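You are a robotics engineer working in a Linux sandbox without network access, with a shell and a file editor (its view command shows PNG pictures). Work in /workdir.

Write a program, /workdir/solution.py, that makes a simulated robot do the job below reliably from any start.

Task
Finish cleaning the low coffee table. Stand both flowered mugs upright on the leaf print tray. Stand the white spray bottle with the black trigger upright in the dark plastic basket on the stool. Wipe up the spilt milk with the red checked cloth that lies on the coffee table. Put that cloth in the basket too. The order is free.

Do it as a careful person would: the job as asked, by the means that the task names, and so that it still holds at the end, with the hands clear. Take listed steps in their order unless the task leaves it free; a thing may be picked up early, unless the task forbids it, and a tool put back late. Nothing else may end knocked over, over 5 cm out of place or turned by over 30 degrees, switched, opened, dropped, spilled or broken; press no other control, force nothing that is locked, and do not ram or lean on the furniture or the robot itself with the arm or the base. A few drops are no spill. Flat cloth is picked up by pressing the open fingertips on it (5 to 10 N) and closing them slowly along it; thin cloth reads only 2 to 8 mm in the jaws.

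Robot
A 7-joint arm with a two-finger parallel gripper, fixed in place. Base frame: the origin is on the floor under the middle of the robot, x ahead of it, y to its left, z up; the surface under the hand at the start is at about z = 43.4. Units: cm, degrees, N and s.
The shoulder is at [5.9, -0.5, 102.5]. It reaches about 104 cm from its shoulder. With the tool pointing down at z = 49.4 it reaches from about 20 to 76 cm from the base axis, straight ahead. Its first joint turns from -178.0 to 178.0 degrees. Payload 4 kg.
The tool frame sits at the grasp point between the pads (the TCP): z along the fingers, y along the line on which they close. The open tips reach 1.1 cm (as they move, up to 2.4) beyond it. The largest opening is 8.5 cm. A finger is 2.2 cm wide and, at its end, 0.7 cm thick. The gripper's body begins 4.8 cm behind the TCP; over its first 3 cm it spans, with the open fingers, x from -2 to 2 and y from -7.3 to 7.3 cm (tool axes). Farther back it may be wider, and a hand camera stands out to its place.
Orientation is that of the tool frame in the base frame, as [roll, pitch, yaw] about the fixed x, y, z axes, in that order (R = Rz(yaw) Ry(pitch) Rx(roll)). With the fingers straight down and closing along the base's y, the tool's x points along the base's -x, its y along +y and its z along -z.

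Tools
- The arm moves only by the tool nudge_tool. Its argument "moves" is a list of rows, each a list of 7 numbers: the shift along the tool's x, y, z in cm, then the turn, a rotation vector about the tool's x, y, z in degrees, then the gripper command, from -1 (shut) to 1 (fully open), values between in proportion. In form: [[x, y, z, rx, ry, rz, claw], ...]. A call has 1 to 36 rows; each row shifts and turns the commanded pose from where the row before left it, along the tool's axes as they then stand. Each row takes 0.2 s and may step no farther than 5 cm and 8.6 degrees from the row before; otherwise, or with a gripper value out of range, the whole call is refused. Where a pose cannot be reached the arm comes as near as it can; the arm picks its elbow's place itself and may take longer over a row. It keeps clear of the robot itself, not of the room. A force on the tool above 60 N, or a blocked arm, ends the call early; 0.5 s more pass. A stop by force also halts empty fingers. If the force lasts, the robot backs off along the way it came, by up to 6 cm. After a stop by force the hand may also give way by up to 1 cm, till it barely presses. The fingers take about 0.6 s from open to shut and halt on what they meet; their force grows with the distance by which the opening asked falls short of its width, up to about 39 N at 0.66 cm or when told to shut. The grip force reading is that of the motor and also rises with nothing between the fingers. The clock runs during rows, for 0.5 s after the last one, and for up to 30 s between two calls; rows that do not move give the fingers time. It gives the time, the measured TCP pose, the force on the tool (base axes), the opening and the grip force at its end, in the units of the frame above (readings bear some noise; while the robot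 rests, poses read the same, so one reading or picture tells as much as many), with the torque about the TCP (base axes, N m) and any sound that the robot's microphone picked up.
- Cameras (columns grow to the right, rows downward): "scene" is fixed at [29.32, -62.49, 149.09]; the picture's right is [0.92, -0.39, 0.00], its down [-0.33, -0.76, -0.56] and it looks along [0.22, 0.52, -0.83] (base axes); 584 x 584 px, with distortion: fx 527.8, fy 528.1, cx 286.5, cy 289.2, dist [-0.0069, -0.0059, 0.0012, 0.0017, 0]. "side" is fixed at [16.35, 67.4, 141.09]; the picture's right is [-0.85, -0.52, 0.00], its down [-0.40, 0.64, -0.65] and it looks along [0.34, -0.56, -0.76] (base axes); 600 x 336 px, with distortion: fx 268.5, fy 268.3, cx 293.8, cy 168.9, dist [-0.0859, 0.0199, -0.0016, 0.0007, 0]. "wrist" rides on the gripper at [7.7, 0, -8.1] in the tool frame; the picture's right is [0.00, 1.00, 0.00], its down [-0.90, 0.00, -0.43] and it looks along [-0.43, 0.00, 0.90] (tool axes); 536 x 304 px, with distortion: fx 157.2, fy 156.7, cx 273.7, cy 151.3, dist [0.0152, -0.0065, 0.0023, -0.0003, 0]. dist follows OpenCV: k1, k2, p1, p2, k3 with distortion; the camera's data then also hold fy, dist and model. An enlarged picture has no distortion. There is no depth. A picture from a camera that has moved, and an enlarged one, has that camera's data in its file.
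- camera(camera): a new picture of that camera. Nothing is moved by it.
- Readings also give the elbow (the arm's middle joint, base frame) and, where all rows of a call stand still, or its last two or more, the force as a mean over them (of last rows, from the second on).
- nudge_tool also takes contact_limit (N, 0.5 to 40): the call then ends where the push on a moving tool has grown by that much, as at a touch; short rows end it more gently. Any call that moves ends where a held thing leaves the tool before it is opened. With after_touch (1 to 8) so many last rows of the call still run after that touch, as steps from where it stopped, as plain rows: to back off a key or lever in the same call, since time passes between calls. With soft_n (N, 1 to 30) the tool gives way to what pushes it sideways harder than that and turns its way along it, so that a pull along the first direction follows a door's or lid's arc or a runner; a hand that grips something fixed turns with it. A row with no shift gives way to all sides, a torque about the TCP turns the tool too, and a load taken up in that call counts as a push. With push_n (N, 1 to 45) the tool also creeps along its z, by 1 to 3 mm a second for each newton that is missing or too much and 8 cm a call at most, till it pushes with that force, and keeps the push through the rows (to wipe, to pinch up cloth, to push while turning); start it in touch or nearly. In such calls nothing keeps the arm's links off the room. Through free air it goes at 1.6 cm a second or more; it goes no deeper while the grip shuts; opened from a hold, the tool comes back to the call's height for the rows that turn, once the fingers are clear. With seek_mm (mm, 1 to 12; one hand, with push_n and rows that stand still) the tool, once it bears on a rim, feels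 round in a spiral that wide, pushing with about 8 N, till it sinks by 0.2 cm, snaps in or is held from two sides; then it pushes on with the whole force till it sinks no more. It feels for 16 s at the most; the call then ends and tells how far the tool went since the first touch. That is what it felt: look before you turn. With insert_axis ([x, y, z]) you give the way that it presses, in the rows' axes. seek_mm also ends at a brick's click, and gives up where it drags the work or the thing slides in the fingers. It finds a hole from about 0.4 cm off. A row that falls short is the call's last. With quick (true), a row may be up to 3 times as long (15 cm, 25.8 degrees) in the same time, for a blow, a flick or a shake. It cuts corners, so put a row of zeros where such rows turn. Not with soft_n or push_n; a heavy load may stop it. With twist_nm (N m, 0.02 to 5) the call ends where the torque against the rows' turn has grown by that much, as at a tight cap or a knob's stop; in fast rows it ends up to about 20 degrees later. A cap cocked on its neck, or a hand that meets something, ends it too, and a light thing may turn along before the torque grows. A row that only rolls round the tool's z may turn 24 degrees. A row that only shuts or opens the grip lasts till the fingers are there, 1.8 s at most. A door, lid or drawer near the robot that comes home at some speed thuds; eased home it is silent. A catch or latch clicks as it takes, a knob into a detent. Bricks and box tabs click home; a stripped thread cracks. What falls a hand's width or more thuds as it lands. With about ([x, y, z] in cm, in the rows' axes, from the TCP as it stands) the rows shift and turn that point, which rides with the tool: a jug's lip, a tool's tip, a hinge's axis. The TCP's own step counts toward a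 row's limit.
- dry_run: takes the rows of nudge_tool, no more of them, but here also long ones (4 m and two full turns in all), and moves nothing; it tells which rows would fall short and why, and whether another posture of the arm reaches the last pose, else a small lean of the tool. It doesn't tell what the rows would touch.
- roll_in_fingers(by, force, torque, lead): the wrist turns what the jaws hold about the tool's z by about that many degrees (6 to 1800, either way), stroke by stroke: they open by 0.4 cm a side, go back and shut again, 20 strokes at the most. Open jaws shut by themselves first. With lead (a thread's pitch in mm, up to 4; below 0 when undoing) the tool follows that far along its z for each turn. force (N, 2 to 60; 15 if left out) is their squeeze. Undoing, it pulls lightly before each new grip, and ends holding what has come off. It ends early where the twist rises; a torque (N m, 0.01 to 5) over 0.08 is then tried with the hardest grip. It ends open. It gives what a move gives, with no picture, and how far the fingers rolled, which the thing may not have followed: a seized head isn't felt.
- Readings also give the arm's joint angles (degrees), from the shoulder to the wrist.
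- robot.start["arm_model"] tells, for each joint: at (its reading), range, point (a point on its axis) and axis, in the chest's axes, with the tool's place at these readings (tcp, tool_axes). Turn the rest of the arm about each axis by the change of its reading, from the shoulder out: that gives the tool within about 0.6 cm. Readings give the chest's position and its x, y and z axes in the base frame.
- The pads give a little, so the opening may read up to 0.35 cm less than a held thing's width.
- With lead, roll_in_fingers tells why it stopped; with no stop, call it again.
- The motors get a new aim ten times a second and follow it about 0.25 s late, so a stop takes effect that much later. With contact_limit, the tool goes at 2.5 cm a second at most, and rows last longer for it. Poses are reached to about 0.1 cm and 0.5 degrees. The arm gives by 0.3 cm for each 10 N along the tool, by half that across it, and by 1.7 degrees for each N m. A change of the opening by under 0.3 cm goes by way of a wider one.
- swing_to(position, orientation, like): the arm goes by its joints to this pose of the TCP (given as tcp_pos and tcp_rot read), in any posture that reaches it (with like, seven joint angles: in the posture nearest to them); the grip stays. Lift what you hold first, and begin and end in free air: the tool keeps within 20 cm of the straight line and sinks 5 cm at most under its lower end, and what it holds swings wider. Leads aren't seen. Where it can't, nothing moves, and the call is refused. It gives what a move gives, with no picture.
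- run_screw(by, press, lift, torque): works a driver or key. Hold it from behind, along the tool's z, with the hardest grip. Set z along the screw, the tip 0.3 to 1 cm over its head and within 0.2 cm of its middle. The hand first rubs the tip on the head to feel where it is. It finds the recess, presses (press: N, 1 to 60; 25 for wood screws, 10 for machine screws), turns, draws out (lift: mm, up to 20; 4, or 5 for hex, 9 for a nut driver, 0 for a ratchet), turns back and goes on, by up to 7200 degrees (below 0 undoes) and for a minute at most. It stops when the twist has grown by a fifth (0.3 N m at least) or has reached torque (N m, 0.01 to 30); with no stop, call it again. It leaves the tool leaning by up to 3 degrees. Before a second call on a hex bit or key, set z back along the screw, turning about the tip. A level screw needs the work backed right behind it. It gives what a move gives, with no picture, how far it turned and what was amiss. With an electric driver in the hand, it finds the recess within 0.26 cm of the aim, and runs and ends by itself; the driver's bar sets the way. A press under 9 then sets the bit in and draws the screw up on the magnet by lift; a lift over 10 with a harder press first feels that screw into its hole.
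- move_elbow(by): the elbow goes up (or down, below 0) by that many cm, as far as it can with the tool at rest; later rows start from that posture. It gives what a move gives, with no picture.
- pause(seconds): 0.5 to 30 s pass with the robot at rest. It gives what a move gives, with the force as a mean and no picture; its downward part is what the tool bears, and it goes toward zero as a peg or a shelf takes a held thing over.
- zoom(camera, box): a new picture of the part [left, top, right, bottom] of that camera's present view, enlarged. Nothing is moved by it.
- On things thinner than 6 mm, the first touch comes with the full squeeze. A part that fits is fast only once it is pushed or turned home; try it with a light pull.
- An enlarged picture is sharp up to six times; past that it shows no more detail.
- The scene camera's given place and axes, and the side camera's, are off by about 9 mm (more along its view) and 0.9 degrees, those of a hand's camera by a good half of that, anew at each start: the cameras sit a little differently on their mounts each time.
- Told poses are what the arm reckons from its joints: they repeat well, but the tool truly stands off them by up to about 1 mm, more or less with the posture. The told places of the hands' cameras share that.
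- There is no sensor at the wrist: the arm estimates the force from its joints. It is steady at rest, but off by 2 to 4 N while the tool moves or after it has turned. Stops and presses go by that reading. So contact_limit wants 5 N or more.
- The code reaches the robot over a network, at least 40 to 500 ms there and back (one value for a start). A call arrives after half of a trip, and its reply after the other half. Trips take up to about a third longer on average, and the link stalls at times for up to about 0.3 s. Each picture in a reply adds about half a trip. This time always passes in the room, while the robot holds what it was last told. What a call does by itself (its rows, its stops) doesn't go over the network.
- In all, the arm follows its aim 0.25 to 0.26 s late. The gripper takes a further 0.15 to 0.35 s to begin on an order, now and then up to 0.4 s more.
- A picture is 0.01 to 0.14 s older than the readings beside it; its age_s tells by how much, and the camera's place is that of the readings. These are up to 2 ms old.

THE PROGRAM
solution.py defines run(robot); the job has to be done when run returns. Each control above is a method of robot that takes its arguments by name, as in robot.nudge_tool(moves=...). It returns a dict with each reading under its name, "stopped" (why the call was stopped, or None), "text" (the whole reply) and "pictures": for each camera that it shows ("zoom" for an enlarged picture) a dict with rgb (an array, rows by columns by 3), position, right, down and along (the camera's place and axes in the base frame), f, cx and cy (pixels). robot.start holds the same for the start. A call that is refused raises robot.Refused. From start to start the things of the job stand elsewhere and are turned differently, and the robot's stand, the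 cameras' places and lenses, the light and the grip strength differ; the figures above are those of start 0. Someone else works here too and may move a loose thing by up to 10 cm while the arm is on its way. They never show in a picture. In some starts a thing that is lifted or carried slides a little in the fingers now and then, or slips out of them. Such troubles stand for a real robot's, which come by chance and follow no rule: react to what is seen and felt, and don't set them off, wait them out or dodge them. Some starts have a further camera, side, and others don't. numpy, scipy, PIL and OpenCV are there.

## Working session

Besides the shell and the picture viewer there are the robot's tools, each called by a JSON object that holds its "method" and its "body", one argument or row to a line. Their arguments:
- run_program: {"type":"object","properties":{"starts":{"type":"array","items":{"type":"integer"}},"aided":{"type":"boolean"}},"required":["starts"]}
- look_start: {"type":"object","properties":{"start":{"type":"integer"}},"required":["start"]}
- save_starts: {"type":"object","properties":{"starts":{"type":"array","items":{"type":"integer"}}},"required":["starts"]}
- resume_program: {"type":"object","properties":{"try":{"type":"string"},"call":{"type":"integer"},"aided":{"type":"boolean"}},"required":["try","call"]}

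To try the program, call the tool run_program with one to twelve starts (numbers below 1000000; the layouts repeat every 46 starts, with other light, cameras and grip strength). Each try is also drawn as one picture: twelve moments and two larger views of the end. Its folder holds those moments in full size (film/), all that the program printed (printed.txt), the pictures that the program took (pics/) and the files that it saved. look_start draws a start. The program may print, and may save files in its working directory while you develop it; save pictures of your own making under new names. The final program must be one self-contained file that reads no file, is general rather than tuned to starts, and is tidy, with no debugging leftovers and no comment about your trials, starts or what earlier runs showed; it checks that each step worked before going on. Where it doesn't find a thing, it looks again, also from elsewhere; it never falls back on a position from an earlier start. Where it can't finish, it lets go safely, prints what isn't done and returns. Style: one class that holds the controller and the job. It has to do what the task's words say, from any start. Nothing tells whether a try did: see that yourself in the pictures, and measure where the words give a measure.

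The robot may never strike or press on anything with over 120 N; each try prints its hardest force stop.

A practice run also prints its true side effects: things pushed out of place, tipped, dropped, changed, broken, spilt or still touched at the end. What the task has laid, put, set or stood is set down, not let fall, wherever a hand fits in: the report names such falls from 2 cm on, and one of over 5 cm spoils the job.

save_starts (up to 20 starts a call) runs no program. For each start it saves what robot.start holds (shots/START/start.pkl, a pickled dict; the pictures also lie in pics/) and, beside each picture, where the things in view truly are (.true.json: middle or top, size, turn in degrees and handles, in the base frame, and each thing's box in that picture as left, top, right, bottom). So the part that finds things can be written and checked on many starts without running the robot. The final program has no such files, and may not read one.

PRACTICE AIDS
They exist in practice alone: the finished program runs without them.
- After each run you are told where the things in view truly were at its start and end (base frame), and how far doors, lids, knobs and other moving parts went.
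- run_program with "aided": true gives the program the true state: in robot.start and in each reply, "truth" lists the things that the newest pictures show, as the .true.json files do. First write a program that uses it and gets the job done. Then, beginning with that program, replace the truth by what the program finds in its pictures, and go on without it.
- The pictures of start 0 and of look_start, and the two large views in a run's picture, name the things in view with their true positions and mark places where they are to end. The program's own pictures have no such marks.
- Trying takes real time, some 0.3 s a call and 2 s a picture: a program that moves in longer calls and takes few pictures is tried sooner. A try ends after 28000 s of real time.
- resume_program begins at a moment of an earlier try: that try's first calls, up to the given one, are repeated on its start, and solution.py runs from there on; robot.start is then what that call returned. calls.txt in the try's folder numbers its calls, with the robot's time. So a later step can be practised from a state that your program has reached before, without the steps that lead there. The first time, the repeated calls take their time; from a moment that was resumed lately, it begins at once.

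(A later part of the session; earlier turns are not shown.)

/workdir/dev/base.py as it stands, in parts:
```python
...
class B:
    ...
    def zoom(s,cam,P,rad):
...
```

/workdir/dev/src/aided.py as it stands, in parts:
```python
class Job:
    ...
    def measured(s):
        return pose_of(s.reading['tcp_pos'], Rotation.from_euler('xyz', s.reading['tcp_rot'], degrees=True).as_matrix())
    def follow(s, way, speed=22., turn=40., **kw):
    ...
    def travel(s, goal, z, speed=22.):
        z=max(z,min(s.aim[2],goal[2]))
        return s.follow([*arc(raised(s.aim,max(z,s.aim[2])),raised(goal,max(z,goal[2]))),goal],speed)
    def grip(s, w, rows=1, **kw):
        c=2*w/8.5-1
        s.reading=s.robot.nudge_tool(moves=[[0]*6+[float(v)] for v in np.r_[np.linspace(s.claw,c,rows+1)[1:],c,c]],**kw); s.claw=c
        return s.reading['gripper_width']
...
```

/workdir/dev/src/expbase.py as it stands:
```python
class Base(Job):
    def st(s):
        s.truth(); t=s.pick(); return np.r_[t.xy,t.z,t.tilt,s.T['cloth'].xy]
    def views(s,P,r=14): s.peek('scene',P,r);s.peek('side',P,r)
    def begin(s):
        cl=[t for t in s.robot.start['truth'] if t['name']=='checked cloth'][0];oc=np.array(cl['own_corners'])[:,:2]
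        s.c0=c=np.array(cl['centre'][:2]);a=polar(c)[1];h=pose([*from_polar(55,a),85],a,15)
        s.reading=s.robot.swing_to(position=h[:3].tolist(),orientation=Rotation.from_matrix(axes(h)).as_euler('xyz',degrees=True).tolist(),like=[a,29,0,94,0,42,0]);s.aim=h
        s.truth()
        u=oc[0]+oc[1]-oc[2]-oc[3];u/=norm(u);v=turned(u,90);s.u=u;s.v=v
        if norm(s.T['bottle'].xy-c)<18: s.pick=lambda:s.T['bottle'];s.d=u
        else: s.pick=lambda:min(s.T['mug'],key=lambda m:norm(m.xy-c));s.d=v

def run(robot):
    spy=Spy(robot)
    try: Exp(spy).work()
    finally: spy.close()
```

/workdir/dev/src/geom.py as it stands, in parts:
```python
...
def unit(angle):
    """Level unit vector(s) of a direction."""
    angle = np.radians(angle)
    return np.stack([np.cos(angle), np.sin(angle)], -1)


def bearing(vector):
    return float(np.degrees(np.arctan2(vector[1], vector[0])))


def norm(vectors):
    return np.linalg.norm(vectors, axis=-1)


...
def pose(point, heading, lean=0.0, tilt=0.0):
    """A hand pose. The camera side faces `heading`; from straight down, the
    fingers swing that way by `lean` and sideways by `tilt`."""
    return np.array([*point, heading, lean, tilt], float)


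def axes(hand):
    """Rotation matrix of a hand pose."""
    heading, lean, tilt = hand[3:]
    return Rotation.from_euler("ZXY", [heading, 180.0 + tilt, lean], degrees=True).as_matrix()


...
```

{"method": "run_program", "body": {
  "starts": [0,3,20,24],
  "aided": true
}}

```text
start 0: the program ran to its end; ended at 67 s after 40 calls; force stops 1, the hardest at 63 N; side effects: cloth is still touched; cloth was laid on the spill, not wiped over it; picture: runs/015_start0/film.png
truly, at the start (base frame, cm): flowered mug middle [43.1, 44.7, 47.7], turned -122.0 degrees; leaf print tray top [67.6, 40.9, 43.7], turned 75.0 degrees; flowered mug middle [59.5, 10.6, 47.7], turned -82.0 degrees; spray bottle middle [77.0, -1.7, 52.0], turned -90.0 degrees; plastic basket top [61.4, -43.3, 45.3], turned 81.0 degrees; checked cloth middle [57.4, -4.4, 43.7], its own corners [[44.9, 9.5, 43.5], [43.6, -16.2, 43.5], [69.6, -17.7, 43.5], [69.0, 8.3, 43.5]], 98% lying open; plastic basket middle [61.4, -43.3, 50.7], turned 81.0 degrees; black spray nozzle middle [77.0, 4.2, 64.0], turned to 90.0 degrees (shut 0.0, open 90.0); spray head middle [77.0, -0.9, 54.6], turned -90.0 degrees; black spray trigger middle [77.0, 3.1, 60.6], turned to -0.0 degrees (shut 0.0, open 22.0)
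truly, at the end (base frame, cm): flowered mug middle [43.1, 44.7, 47.7], turned -122.0 degrees; leaf print tray top [67.6, 40.9, 43.7], turned 75.0 degrees; flowered mug middle [60.3, 6.4, 47.7], turned -84.0 degrees; spray bottle middle [77.0, -1.7, 52.0], turned -90.0 degrees; plastic basket top [61.4, -43.3, 45.3], turned 81.0 degrees; checked cloth middle [60.0, -5.6, 44.0], its own corners [[52.1, 9.1, 43.5], [46.3, -14.5, 43.5], [71.9, -17.2, 43.5], [67.9, 4.0, 43.5]], 74% lying open; plastic basket middle [61.4, -43.3, 50.7], turned 81.0 degrees; black spray trigger middle [77.0, 3.1, 60.6], turned to -0.0 degrees (shut 0.0, open 22.0); spray head middle [77.0, -0.9, 54.6], turned -90.0 degrees; black spray nozzle middle [77.0, 4.2, 64.0], turned to 90.0 degrees (shut 0.0, open 90.0); plastic stool middle [62.2, -41.1, 22.5], turned -88.0 degrees
truly, parts that move: black spray nozzle turns from 0 (shut) to 90 (open) degrees: 90 at the start, 90 to 90 on the way, 90 at the end; black spray trigger turns from 0 (shut) to 22 (open) degrees: -0 at the start, -0 to -0 on the way, -0 at the end
0.19 [ 0.1 -1. ]
[0, [-1, 3, -2], 0.19, [-0.1, -1.5, 0.0]]
[29, [0, 0, 2], 0.19, [-0.1, -1.5, 0.0]]
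[31, [-1, -2, 22], 0.19, [0.0, -1.6, 3.0]]
[33, [-3, -5, 34], 0.19, [0.1, -1.6, 4.0]]
[41, [0, 0, 10], 0.19, [0.5, -2.6, 22.0]]
[42, [-5, -2, 31], 0.19, [0.5, -2.6, 23.0]]
[44, [-4, -12, 42], 0.19, [0.5, -2.4, 21.0]]
stop
[0, [0, -1, 2], 0.19, [0.5, -1.2, 12.0]]
[0, [-2, 1, 0], 0.19, [0.9, -4.2, 10.0]]

start 3: the program ran to its end; ended at 58 s after 46 calls; force stops 1, the hardest at 60 N; side effects: cloth is still touched; cloth was laid on the spill, not wiped over it; picture: runs/015_start3/film.png
truly, at the start (base frame, cm): flowered mug middle [55.1, 11.0, 47.7], turned 150.0 degrees; leaf print tray top [81.2, -18.0, 43.7], turned 128.0 degrees; flowered mug middle [40.5, -31.9, 47.7], turned -42.0 degrees; spray bottle middle [50.4, -51.4, 52.0], turned -135.0 degrees; plastic basket top [7.0, -70.1, 45.3], turned 42.0 degrees; checked cloth middle [30.1, -43.5, 43.6], its own corners [[30.9, -24.7, 43.5], [11.7, -42.3, 43.5], [29.7, -61.5, 43.5], [48.1, -43.3, 43.5]], 100% lying open; plastic basket middle [7.0, -70.1, 50.7], turned 42.0 degrees; black spray nozzle middle [54.6, -47.2, 64.0], turned to 90.0 degrees (shut 0.0, open 90.0); black spray trigger middle [53.8, -48.0, 60.6], turned to -0.0 degrees (shut 0.0, open 22.0)
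truly, at the end (base frame, cm): flowered mug middle [55.1, 11.0, 47.7], turned 150.0 degrees; leaf print tray top [81.2, -18.0, 43.7], turned 128.0 degrees; flowered mug middle [38.6, -33.8, 47.7], turned -29.0 degrees; spray bottle middle [50.4, -51.4, 52.0], turned -135.0 degrees; plastic basket top [7.0, -70.1, 45.3], turned 42.0 degrees; checked cloth middle [29.7, -42.6, 44.7], its own corners [[31.4, -30.8, 43.5], [17.7, -35.1, 43.5], [28.8, -58.1, 43.5], [43.1, -40.3, 43.5]], 59% lying open; plastic basket middle [7.0, -70.1, 50.7], turned 42.0 degrees; spray head middle [51.0, -50.9, 54.6], turned -135.0 degrees; black spray trigger middle [53.8, -48.0, 60.6], turned to -0.0 degrees (shut 0.0, open 22.0); black spray nozzle middle [54.6, -47.2, 64.0], turned to 90.0 degrees (shut 0.0, open 90.0); plastic stool middle [7.8, -73.0, 22.5], turned -133.0 degrees
truly, parts that move: black spray nozzle turns from 0 (shut) to 90 (open) degrees: 90 at the start, 90 to 90 on the way, 90 at the end; black spray trigger turns from 0 (shut) to 22 (open) degrees: -0 at the start, -0 to -0 on the way, -0 at the end
0.43 [-0.7 -0.7]
[0, [1, 1, -1], 0.22, [-1.0, -0.8, 0.0]]
[38, [-1, 0, 2], 0.22, [-1.1, -0.8, 0.0]]
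[41, [-3, 0, 20], 0.22, [-1.1, -0.8, 0.0]]
[43, [-5, 1, 31], 0.22, [-1.0, -0.8, 0.0]]
[46, [-5, 1, 38], 0.22, [-1.0, -0.8, 0.0]]
[49, [-3, -2, 37], 0.22, [-1.0, -0.8, 0.0]]
[51, [-15, -14, 52], 0.22, [-0.8, -0.7, 3.0]]
[54, [-10, -8, 49], 0.22, [-0.1, -0.1, 5.0]]
[58, [-8, -8, 52], 0.22, [0.1, -0.0, 8.0]]
stop
[0, [1, 0, 0], 0.22, [-1.3, -1.5, 0.0]]
[0, [3, 2, 0], 0.22, [-2.2, -2.3, 0.0]]

start 20: the program ran to its end; ended at 55 s after 42 calls; force stops 1, the hardest at 65 N; side effects: cloth is still touched; cloth was laid on the spill, not wiped over it; picture: runs/015_start20/film.png
truly, at the start (base frame, cm): flowered mug middle [56.2, 55.4, 47.7], turned -133.0 degrees; leaf print tray top [74.0, 31.5, 43.7], turned -90.0 degrees; flowered mug middle [49.9, 10.9, 47.7], turned 31.0 degrees; spray bottle middle [77.0, 1.5, 52.0], turned -90.0 degrees; plastic basket top [57.8, -41.6, 45.3], turned -178.0 degrees; checked cloth middle [57.0, -4.9, 43.5], its own corners [[43.9, 8.7, 43.8], [43.3, -17.3, 43.5], [69.5, -18.1, 43.5], [69.9, 8.0, 43.5]], 100% lying open; plastic basket middle [57.8, -41.6, 50.7], turned -178.0 degrees
truly, at the end (base frame, cm): flowered mug middle [56.2, 55.4, 47.7], turned -133.0 degrees; leaf print tray top [74.0, 31.5, 43.7], turned -90.0 degrees; flowered mug middle [49.5, 7.3, 47.7], turned 38.0 degrees; spray bottle middle [77.0, 1.5, 52.0], turned -90.0 degrees; plastic basket top [57.8, -41.6, 45.3], turned -178.0 degrees; checked cloth middle [53.1, -5.6, 44.3], its own corners [[45.6, 2.9, 44.1], [39.4, -11.6, 43.5], [64.4, -17.4, 43.5], [62.2, 7.9, 43.5]], 71% lying open; plastic basket middle [57.8, -41.6, 50.7], turned -178.0 degrees; spray head middle [77.0, 2.3, 54.6], turned -90.0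 degrees; black spray trigger middle [77.0, 6.3, 60.6], turned to -0.0 degrees (shut 0.0, open 22.0); black spray nozzle middle [77.0, 7.4, 64.0], turned to 90.0 degrees (shut 0.0, open 90.0); plastic stool middle [62.2, -41.1, 22.5], turned -88.0 degrees
truly, parts that move: black spray nozzle turns from 0 (shut) to 90 (open) degrees: 90 at the start, 90 to 90 on the way, 90 at the end; black spray trigger turns from 0 (shut) to 22 (open) degrees: -0 at the start, -0 to -0 on the way, -0 at the end
0.3 [-0. -1.]
[0, [-1, 1, -2], 0.3, [-0.2, -1.6, 0.0]]
[35, [1, 0, 2], 0.3, [-0.2, -2.2, 0.0]]
[37, [-2, -4, 22], 0.3, [-0.2, -2.2, 0.0]]
[39, [-6, -1, 35], 0.3, [-0.2, -2.1, 0.0]]
[42, [-5, -1, 36], 0.3, [-0.1, -2.2, 0.0]]
[46, [-1, -4, 39], 0.3, [-0.1, -2.1, 0.0]]
[48, [0, -19, 48], 0.3, [-0.2, -2.0, 1.0]]
[53, [-4, 7, 37], 0.3, [-0.1, -1.0, 0.0]]
stop
[0, [2, -1, 0], 0.3, [0.1, -0.7, 0.0]]
[0, [2, 0, 0], 0.3, [-0.3, -3.8, 0.0]]

start 24: the program ran to its end; ended at 55 s after 34 calls; force stops 0; side effects: cloth is still touched; cloth was laid on the spill, not wiped over it; picture: runs/015_start24/film.png
truly, at the start (base frame, cm): flowered mug middle [58.1, 41.7, 47.7], turned 123.0 degrees; leaf print tray top [78.4, 37.4, 43.7], turned -83.0 degrees; flowered mug middle [49.9, 25.4, 47.7], turned -160.0 degrees; spray bottle middle [84.9, 5.0, 52.0], turned -90.0 degrees; plastic basket top [70.0, -22.7, 45.3], turned 3.0 degrees; checked cloth middle [62.0, 10.1, 43.6], its own corners [[48.8, 23.5, 44.9], [48.2, -2.1, 43.5], [74.4, -2.8, 43.5], [74.4, 22.5, 45.8]], 100% lying open; plastic basket middle [70.0, -22.7, 50.7], turned 3.0 degrees; black spray nozzle middle [84.9, 10.9, 64.0], turned to 90.0 degrees (shut 0.0, open 90.0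); spray head middle [84.9, 5.8, 54.6], turned -90.0 degrees; black spray trigger middle [84.9, 9.8, 60.6], turned to -0.0 degrees (shut 0.0, open 22.0)
truly, at the end (base frame, cm): flowered mug middle [58.1, 41.7, 47.7], turned 123.0 degrees; leaf print tray top [78.4, 37.4, 43.7], turned -83.0 degrees; flowered mug middle [50.7, 24.6, 47.7], turned -165.0 degrees; spray bottle middle [84.9, 5.0, 52.0], turned -90.0 degrees; plastic basket top [70.0, -22.7, 45.3], turned 3.0 degrees; checked cloth middle [58.8, 12.4, 44.1], its own corners [[50.1, 22.4, 44.4], [46.6, 5.9, 43.5], [68.5, -1.0, 43.5], [70.6, 24.6, 43.5]], 73% lying open; plastic basket middle [70.0, -22.7, 50.7], turned 3.0 degrees; leaf print tray middle [78.4, 37.4, 44.2], turned -83.0 degrees; black spray trigger middle [84.9, 9.8, 60.6], turned to -0.0 degrees (shut 0.0, open 22.0); black spray nozzle middle [84.9, 10.9, 64.0], turned to 90.0 degrees (shut 0.0, open 90.0); spray head middle [84.9, 5.8, 54.6], turned -90.0 degrees
truly, parts that move: black spray nozzle turns from 0 (shut) to 90 (open) degrees: 90 at the start, 90 to 90 on the way, 90 at the end; black spray trigger turns from 0 (shut) to 22 (open) degrees: -0 at the start, -0 to -0 on the way, -0 at the end
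0.79 [-0. -1.]
[0, [0, 0, 1], 0.76, [-0.0, -1.6, 0.0]]
[38, [1, 0, 1], 0.76, [-0.0, -1.4, 0.0]]
[42, [0, 0, 3], 0.76, [-0.1, -1.2, 0.0]]
[44, [-4, -4, 21], 0.76, [-0.1, -1.2, 0.0]]
[46, [0, 2, 30], 0.23, [0.4, -0.2, 4.0]]
stop
[1, [0, 0, 1], 0.23, [0.7, 2.1, 0.0]]
[1, [0, 2, 0], 0.23, [0.9, -1.0, 0.0]]
```

```bash
cd /workdir/dev
cat > src/exp9.py <<'EOF'
class Exp(Base):
    def work(s):
        s.begin();s.pick=lambda:min(s.T['mug'],key=lambda m:norm(m.xy-s.c0));th=s.pick();d=s.v;A=s.st();O=[];R=3.65;L=12;Z=11
        def log():
            x=s.st();O.append((x-A)[[0,1,3]].round(1).tolist());s.robot.zoom(camera='wrist',box=[214,90,334,200])
        if unit(th.yaw)@d>.7: d=unit(th.yaw);R=6.8;L=10;Z=6
        hd=bearing(-d)
        def tip(a,z,lean=0,ext=2.3):
            h=pose([*(th.xy+a*d),43.4+z],hd,lean);h[:3]-=ext*axes(h)[:,2];return h
        s.claw=0.4;s.travel(tip(R+L+1,11),72);s.follow([tip(R+L+1,3)],8);s.follow([tip(R+L+1,-.6)],2,contact_limit=7)
        w=s.grip(0,10,push_n=8);s.aim=s.measured()
        a=R+np.sqrt((L+1)**2-(Z-1.5)**2)
        s.follow([tip(R+L,4),tip(a,Z)],4);log()
        for k in range(8):
            g=tip(a+1.6*(k+1),Z+(.4*k if R<5 else 0));s.follow([g],.12);s.aim=g;log()
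        s.views(np.r_[s.pick().xy,49],12)
        print(w,d.round(1),O)
EOF
cat src/geom.py src/devlog.py src/aided.py src/expbase.py src/exp9.py > ../solution.py
```

```text
(no output)
```

{"method": "run_program", "body": {
  "starts": [0,3,20,24],
  "aided": true
}}

```text
start 0: the program ran to its end; ended at 171 s after 45 calls; force stops 0; side effects: cloth is still touched; cloth was laid on the spill, not wiped over it; picture: runs/016_start0/film.png
truly, at the start (base frame, cm): flowered mug middle [43.1, 44.7, 47.7], turned -122.0 degrees; leaf print tray top [67.6, 40.9, 43.7], turned 75.0 degrees; flowered mug middle [59.5, 10.6, 47.7], turned -82.0 degrees; spray bottle middle [77.0, -1.7, 52.0], turned -90.0 degrees; plastic basket top [61.4, -43.3, 45.3], turned 81.0 degrees; checked cloth middle [57.4, -4.4, 43.7], its own corners [[44.9, 9.5, 43.5], [43.6, -16.2, 43.5], [69.6, -17.7, 43.5], [69.0, 8.3, 43.5]], 98% lying open; plastic basket middle [61.4, -43.3, 50.7], turned 81.0 degrees; black spray nozzle middle [77.0, 4.2, 64.0], turned to 90.0 degrees (shut 0.0, open 90.0); spray head middle [77.0, -0.9, 54.6], turned -90.0 degrees; black spray trigger middle [77.0, 3.1, 60.6], turned to -0.0 degrees (shut 0.0, open 22.0)
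truly, at the end (base frame, cm): flowered mug middle [43.1, 44.7, 47.7], turned -122.0 degrees; leaf print tray top [67.6, 40.9, 43.7], turned 75.0 degrees; flowered mug middle [60.0, -0.3, 47.7], turned -81.0 degrees; spray bottle middle [77.0, -1.7, 52.0], turned -90.0 degrees; plastic basket top [61.4, -43.3, 45.3], turned 81.0 degrees; checked cloth middle [59.8, -13.2, 45.0], its own corners [[52.3, 1.1, 43.5], [49.0, -21.1, 39.0], [70.4, -16.3, 43.6], [66.6, -5.4, 43.5]], 56% lying open; plastic basket middle [61.4, -43.3, 50.7], turned 81.0 degrees; spray head middle [77.0, -0.9, 54.6], turned -90.0 degrees; black spray trigger middle [77.0, 3.1, 60.6], turned to -0.0 degrees (shut 0.0, open 22.0); plastic stool middle [62.2, -41.1, 22.5], turned -88.0 degrees
truly, parts that move: black spray nozzle turns from 0 (shut) to 90 (open) degrees: 90 at the start, 90 to 90 on the way, 90 at the end; black spray trigger turns from 0 (shut) to 22 (open) degrees: -0 at the start, -0 to -0 on the way, -0 at the end
0.72 [ 0.1 -1. ] [[0.0, 0.0, 0.0], [0.0, -1.5, 0.0], [0.1, -2.8, 0.0], [0.3, -4.2, 0.0], [0.3, -5.5, 0.0], [0.3, -7.0, 0.0], [0.3, -8.3, 0.0], [0.5, -9.6, 0.0], [0.5, -10.9, 0.0]]

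start 3: the program ran to its end; ended at 148 s after 45 calls; force stops 0; side effects: cloth is still touched; picture: runs/016_start3/film.png
truly, at the start (base frame, cm): flowered mug middle [55.1, 11.0, 47.7], turned 150.0 degrees; leaf print tray top [81.2, -18.0, 43.7], turned 128.0 degrees; flowered mug middle [40.5, -31.9, 47.7], turned -42.0 degrees; spray bottle middle [50.4, -51.4, 52.0], turned -135.0 degrees; plastic basket top [7.0, -70.1, 45.3], turned 42.0 degrees; checked cloth middle [30.1, -43.5, 43.6], its own corners [[30.9, -24.7, 43.5], [11.7, -42.3, 43.5], [29.7, -61.5, 43.5], [48.1, -43.3, 43.5]], 100% lying open; plastic basket middle [7.0, -70.1, 50.7], turned 42.0 degrees; black spray nozzle middle [54.6, -47.2, 64.0], turned to 90.0 degrees (shut 0.0, open 90.0); black spray trigger middle [53.8, -48.0, 60.6], turned to -0.0 degrees (shut 0.0, open 22.0)
truly, at the end (base frame, cm): flowered mug middle [55.1, 11.0, 47.7], turned 150.0 degrees; leaf print tray top [81.2, -18.0, 43.7], turned 128.0 degrees; flowered mug middle [35.4, -38.2, 47.5], turned -39.0 degrees; spray bottle middle [50.4, -51.4, 52.0], turned -135.0 degrees; plastic basket top [7.0, -70.1, 45.3], turned 42.0 degrees; checked cloth middle [22.2, -46.1, 53.0], its own corners [[23.0, -41.6, 46.0], [16.6, -46.2, 48.8], [15.5, -49.8, 44.0], [27.9, -47.3, 43.5]], 18% lying open; plastic basket middle [7.0, -70.1, 50.7], turned 42.0 degrees; spray head middle [51.0, -50.9, 54.6], turned -135.0 degrees; black spray trigger middle [53.8, -48.0, 60.6], turned to -0.0 degrees (shut 0.0, open 22.0); black spray nozzle middle [54.6, -47.2, 64.0], turned to 90.0 degrees (shut 0.0, open 90.0); plastic stool middle [7.8, -73.0, 22.5], turned -133.0 degrees
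truly, parts that move: black spray nozzle turns from 0 (shut) to 90 (open) degrees: 90 at the start, 90 to 90 on the way, 90 at the end; black spray trigger turns from 0 (shut) to 22 (open) degrees: -0 at the start, -0 to -0 on the way, -0 at the end
0.22 [-0.7 -0.7] [[-0.4, -0.3, 0.0], [-2.5, -1.7, 0.0], [-3.2, -2.6, 8.0], [-2.9, -3.3, 24.0], [-2.9, -4.6, 46.0], [-4.0, -5.3, 34.0], [-5.2, -6.3, 29.0], [-5.2, -6.4, 29.0], [-5.2, -6.4, 29.0]]

start 20: the program ran to its end; ended at 156 s after 44 calls; force stops 0; side effects: mug tipped; cloth is still touched; picture: runs/016_start20/film.png
truly, at the start (base frame, cm): flowered mug middle [56.2, 55.4, 47.7], turned -133.0 degrees; leaf print tray top [74.0, 31.5, 43.7], turned -90.0 degrees; flowered mug middle [49.9, 10.9, 47.7], turned 31.0 degrees; spray bottle middle [77.0, 1.5, 52.0], turned -90.0 degrees; plastic basket top [57.8, -41.6, 45.3], turned -178.0 degrees; checked cloth middle [57.0, -4.9, 43.5], its own corners [[43.9, 8.7, 43.8], [43.3, -17.3, 43.5], [69.5, -18.1, 43.5], [69.9, 8.0, 43.5]], 100% lying open; plastic basket middle [57.8, -41.6, 50.7], turned -178.0 degrees
truly, at the end (base frame, cm): flowered mug middle [56.2, 55.4, 47.7], turned -133.0 degrees; leaf print tray top [74.0, 31.5, 43.7], turned -90.0 degrees; flowered mug middle [47.9, -4.3, 46.0], turned 24.0 degrees; spray bottle middle [77.0, 1.5, 52.0], turned -90.0 degrees; plastic basket top [57.8, -41.6, 45.3], turned -178.0 degrees; checked cloth middle [49.5, -12.8, 51.0], its own corners [[43.2, -8.8, 47.5], [44.2, -12.8, 53.5], [52.4, -23.0, 42.1], [53.1, -2.9, 43.5]], 34% lying open; plastic basket middle [57.8, -41.6, 50.7], turned -178.0 degrees; spray head middle [77.0, 2.3, 54.6], turned -90.0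 degrees; black spray trigger middle [77.0, 6.3, 60.6], turned to -0.0 degrees (shut 0.0, open 22.0); black spray nozzle middle [77.0, 7.4, 64.0], turned to 90.0 degrees (shut 0.0, open 90.0); plastic stool middle [62.2, -41.1, 22.5], turned -88.0 degrees
truly, parts that move: black spray nozzle turns from 0 (shut) to 90 (open) degrees: 90 at the start, 90 to 90 on the way, 90 at the end; black spray trigger turns from 0 (shut) to 22 (open) degrees: -0 at the start, -0 to -0 on the way, -0 at the end
0.22 [-0. -1.] [[0.0, -1.1, 0.0], [0.0, -2.4, 5.0], [0.0, -3.7, 12.0], [0.4, -3.4, 37.0], [0.1, -5.3, 39.0], [-0.4, -7.3, 44.0], [-0.7, -9.2, 49.0], [-1.6, -11.4, 71.0], [-2.1, -15.0, 86.0]]

start 24: the program ran to its end; ended at 147 s after 44 calls; force stops 0; side effects: cloth is still touched; picture: runs/016_start24/film.png
truly, at the start (base frame, cm): flowered mug middle [58.1, 41.7, 47.7], turned 123.0 degrees; leaf print tray top [78.4, 37.4, 43.7], turned -83.0 degrees; flowered mug middle [49.9, 25.4, 47.7], turned -160.0 degrees; spray bottle middle [84.9, 5.0, 52.0], turned -90.0 degrees; plastic basket top [70.0, -22.7, 45.3], turned 3.0 degrees; checked cloth middle [62.0, 10.1, 43.6], its own corners [[48.8, 23.5, 44.9], [48.2, -2.1, 43.5], [74.4, -2.8, 43.5], [74.4, 22.5, 45.8]], 100% lying open; plastic basket middle [70.0, -22.7, 50.7], turned 3.0 degrees; black spray nozzle middle [84.9, 10.9, 64.0], turned to 90.0 degrees (shut 0.0, open 90.0); spray head middle [84.9, 5.8, 54.6], turned -90.0 degrees; black spray trigger middle [84.9, 9.8, 60.6], turned to -0.0 degrees (shut 0.0, open 22.0)
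truly, at the end (base frame, cm): flowered mug middle [58.1, 41.7, 47.7], turned 123.0 degrees; leaf print tray top [78.4, 37.4, 43.7], turned -83.0 degrees; flowered mug middle [48.8, 14.4, 47.5], turned -137.0 degrees; spray bottle middle [84.9, 5.0, 52.0], turned -90.0 degrees; plastic basket top [70.0, -22.7, 45.3], turned 3.0 degrees; checked cloth middle [53.5, 4.1, 50.3], its own corners [[48.1, 10.3, 49.9], [48.0, 3.2, 52.9], [61.3, -5.1, 43.5], [53.7, 16.1, 43.5]], 39% lying open; plastic basket middle [70.0, -22.7, 50.7], turned 3.0 degrees; spray head middle [84.9, 5.8, 54.6], turned -90.0 degrees; black spray trigger middle [84.9, 9.8, 60.6], turned to -0.0 degrees (shut 0.0, open 22.0); black spray nozzle middle [84.9, 10.9, 64.0], turned to 90.0 degrees (shut 0.0, open 90.0)
truly, parts that move: black spray nozzle turns from 0 (shut) to 90 (open) degrees: 90 at the start, 90 to 90 on the way, 90 at the end; black spray trigger turns from 0 (shut) to 22 (open) degrees: -0 at the start, -0 to -0 on the way, -0 at the end
0.23 [-0. -1.] [[-0.1, -1.3, 0.0], [-0.1, -2.3, 0.0], [-0.1, -2.3, 0.0], [-0.1, -2.3, 0.0], [-0.2, -2.6, 3.0], [-1.6, -5.5, 42.0], [-1.7, -6.4, 34.0], [-1.6, -8.4, 31.0], [-1.5, -10.3, 29.0]]
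```

```bash
cd /workdir; ls; ls dev dev/src; cat dev/src/geom.py
```

```text
dev
pics
runs
shots
solution.py
start0
dev:
a.png
b.png
base.py
common.py
s0.png
s1.png
s2.png
s3.png
s4.png
s5.png
show.py
src
zs.py

dev/src:
aided.py
devlog.py
exp1.py
exp2.py
exp3.py
exp4.py
exp5.py
exp6.py
exp7.py
exp8.py
exp9.py
expbase.py
geom.py
"""Clear the coffee table: mugs onto the tray, spray bottle into the basket,
milk wiped up with the cloth, cloth into the basket.

Lengths are in cm and angles in degrees, in the robot's base frame.
"""
from types import SimpleNamespace

import cv2
import numpy as np
from scipy import ndimage
from scipy.optimize import least_squares
from scipy.spatial.transform import Rotation

# The things.
TABLE_Z = 43.4
MUG_RADIUS, MUG_HEIGHT, HANDLE_REACH = 3.65, 8.5, 7.55
BOTTLE_RADIUS, BOTTLE_HEIGHT, HEAD_WIDTH = 4.4, 21.6, 1.9
TRAY_RIM_Z, TRAY_FLOOR_Z, TRAY_FLOOR = 45.0, 43.7, (13.5, 6.8)
BASKET_RIM_Z, BASKET_FLOOR_Z, BASKET_FLOOR = 56.5, 45.3, (10.7, 7.3)

# The arm and the hand.
SHOULDER = np.array([6.0, 0.0, 102.5])
HAND_LENGTH = 31.0
WRIST_NEAR, WRIST_FAR = 26.0, 72.6
HAND_CAMERA = np.array([7.7, 0.0, -8.1])
FULL_OPENING = 8.5
UP = np.array([0.0, 0.0, 1.0])


# ---------------------------------------------------------------- geometry

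def wrap(angle):
    return (angle + 180.0) % 360.0 - 180.0


def unit(angle):
    """Level unit vector(s) of a direction."""
    angle = np.radians(angle)
    return np.stack([np.cos(angle), np.sin(angle)], -1)


def bearing(vector):
    return float(np.degrees(np.arctan2(vector[1], vector[0])))


def norm(vectors):
    return np.linalg.norm(vectors, axis=-1)


def turned(points, angle):
    """Level points turned about the origin."""
    cos, sin = unit(angle)
    return np.asarray(points, float) @ np.array([[cos, sin], [-sin, cos]])


def at_height(points, z):
    points = np.asarray(points, float)[..., :2]
    return np.concatenate([points, np.broadcast_to(z, points.shape[:-1])[..., None]], -1)


def polar(point):
    """Distance and bearing of a point as seen from the shoulder."""
    offset = np.asarray(point)[:2] - SHOULDER[:2]
    return float(norm(offset)), bearing(offset)


def from_polar(distance, angle):
    return SHOULDER[:2] + distance * unit(angle)


def pose(point, heading, lean=0.0, tilt=0.0):
    """A hand pose. The camera side faces `heading`; from straight down, the
    fingers swing that way by `lean` and sideways by `tilt`."""
    return np.array([*point, heading, lean, tilt], float)


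def axes(hand):
    """Rotation matrix of a hand pose."""
    heading, lean, tilt = hand[3:]
    return Rotation.from_euler("ZXY", [heading, 180.0 + tilt, lean], degrees=True).as_matrix()


def pose_of(point, matrix):
    heading, tilt, lean = Rotation.from_matrix(matrix * [1, -1, -1]).as_euler("ZXY", degrees=True)
    return pose(point, heading, -lean, tilt)


def raised(hand, z):
    return np.r_[hand[:2], z, hand[3:]]


def wrist_of(hand):
    return hand[:3] - HAND_LENGTH * axes(hand)[:, 2]


def twist(hand):
    """Heading of the hand against the direction in which the arm stretches."""
    return wrap(hand[3] - polar(hand)[1])


def strain(hand):
    """How awkward a pose is for the arm; infinite when out of reach."""
    wrist = wrist_of(hand)
    stretch = norm(wrist - SHOULDER)
    if not WRIST_NEAR < stretch < WRIST_FAR or polar(wrist)[0] < 22 or abs(twist(hand)) > 125:
        return np.inf
    return (twist(hand) / 70) ** 2 + 0.4 * max(0.0, stretch - 70) + 0.4 * max(0.0, 30 - stretch)


def within_reach(hand):
    """The pose, shifted along the arm if the wrist could not get there."""
    hand = hand.copy()
    offset = wrist_of(hand) - SHOULDER
    stretch = np.clip(norm(offset), WRIST_NEAR, WRIST_FAR)
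    level = np.sqrt(max(stretch ** 2 - offset[2] ** 2, 1.0))
    hand[:2] += offset[:2] * (level / norm(offset[:2]) - 1)
    return hand


def arc(start, end):
    """Poses along a way that bends round the robot."""
    first, last = (np.array([*polar(h), h[2], twist(h), h[4], h[5]]) for h in (start, end))
    way = [within_reach(pose([*from_polar(distance, angle), z], angle + turn, lean, tilt))
           for distance, angle, z, turn, lean, tilt in np.linspace(first, last, 25)[1:-1]]
    return [start, *way, end]


def hand_balls(opening):
    """Balls (x, y, z, radius) in the tool frame that cover the hand."""
    side = [(0, opening / 2 + 0.3, 0.5, 1.1), (0, opening / 2 + 0.6, -1.5, 1.3),
            (0, opening / 2 + 1.3, -3.5, 1.6), (0, 3.2 + opening / 4, -6.6, 2.1),
            (0, 4.0, -9.0, 2.4), (5.5, 2.8, -16.0, 2.6)]
    middle = [(0, 0, -9.5, 4.0), (0, 0, -14, 4.6), (0, 0, -20, 4.8), (0, 0, -26, 4.8),
              (8.3, 0, -9.3, 3.2), (-5.5, 0, -13.0, 3.0)]
    return np.array(side + [(x, -y, z, r) for x, y, z, r in side] + middle)


def posts(thing):
    """Upright cylinders (x, y, radius, top) that cover a thing."""
    if thing.kind == "basket":
        walls = thing.xy + turned(rounded_box(12.7, 9.3, 2.0, 2.0)[0], thing.yaw)
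        return [(*point, 0.7, BASKET_RIM_Z) for point in walls]
    parts = {"mug": [(0, MUG_RADIUS, MUG_HEIGHT), (4.8, 0.9, 7.8), (6.7, 0.9, 7.6)],
             "bottle": [(0, BOTTLE_RADIUS, 12.5), (-2.2, 1.4, BOTTLE_HEIGHT), (0, 1.7, BOTTLE_HEIGHT),
                        (2.8, 1.3, BOTTLE_HEIGHT), (5.2, 1.3, BOTTLE_HEIGHT)]}[thing.kind]
    return [(*(thing.xy + out * unit(thing.yaw)), radius, thing.z + top) for out, radius, top in parts]


def clearance(hand, opening, obstacles):
    """Smallest gap between the hand and a list of posts."""
    if not len(obstacles):
        return np.inf
    balls, obstacles = hand_balls(opening), np.asarray(obstacles)
    centres = hand[:3] + balls[:, :3] @ axes(hand).T
    beside = norm(centres[:, None, :2] - obstacles[:, :2]) - obstacles[:, 2]
    above = centres[:, None, 2] - obstacles[:, 3]
    return float((np.hypot(beside.clip(0), above.clip(0)) - balls[:, 3:]).min())


def crowding(gap):
    """Cost of passing something with this gap."""
    return 2.0 * max(0.0, 2.0 - gap) ** 2 + (30.0 if gap < 0.3 else 0.0)


def rounded_box(half_length, half_width, corner, spacing):
    """Evenly spaced points and outward normals round a rounded rectangle."""
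    angles = np.concatenate([np.linspace(q, q + 90, 16) for q in (0, 90, 180, 270)])
    signs = np.repeat([(1, 1), (-1, 1), (-1, -1), (1, -1)], 16, 0)
    normals = unit(angles)
    ring = np.hstack([signs * (half_length - corner, half_width - corner) + corner * normals, normals])
    ring = np.vstack([ring, ring[:1]])
    run = np.r_[0, np.cumsum(norm(np.diff(ring[:, :2], axis=0)))]
    marks = np.linspace(0, run[-1], int(run[-1] / spacing), endpoint=False)
    ring = np.stack([np.interp(marks, run, column) for column in ring.T], -1)
    return ring[:, :2], ring[:, 2:]
```

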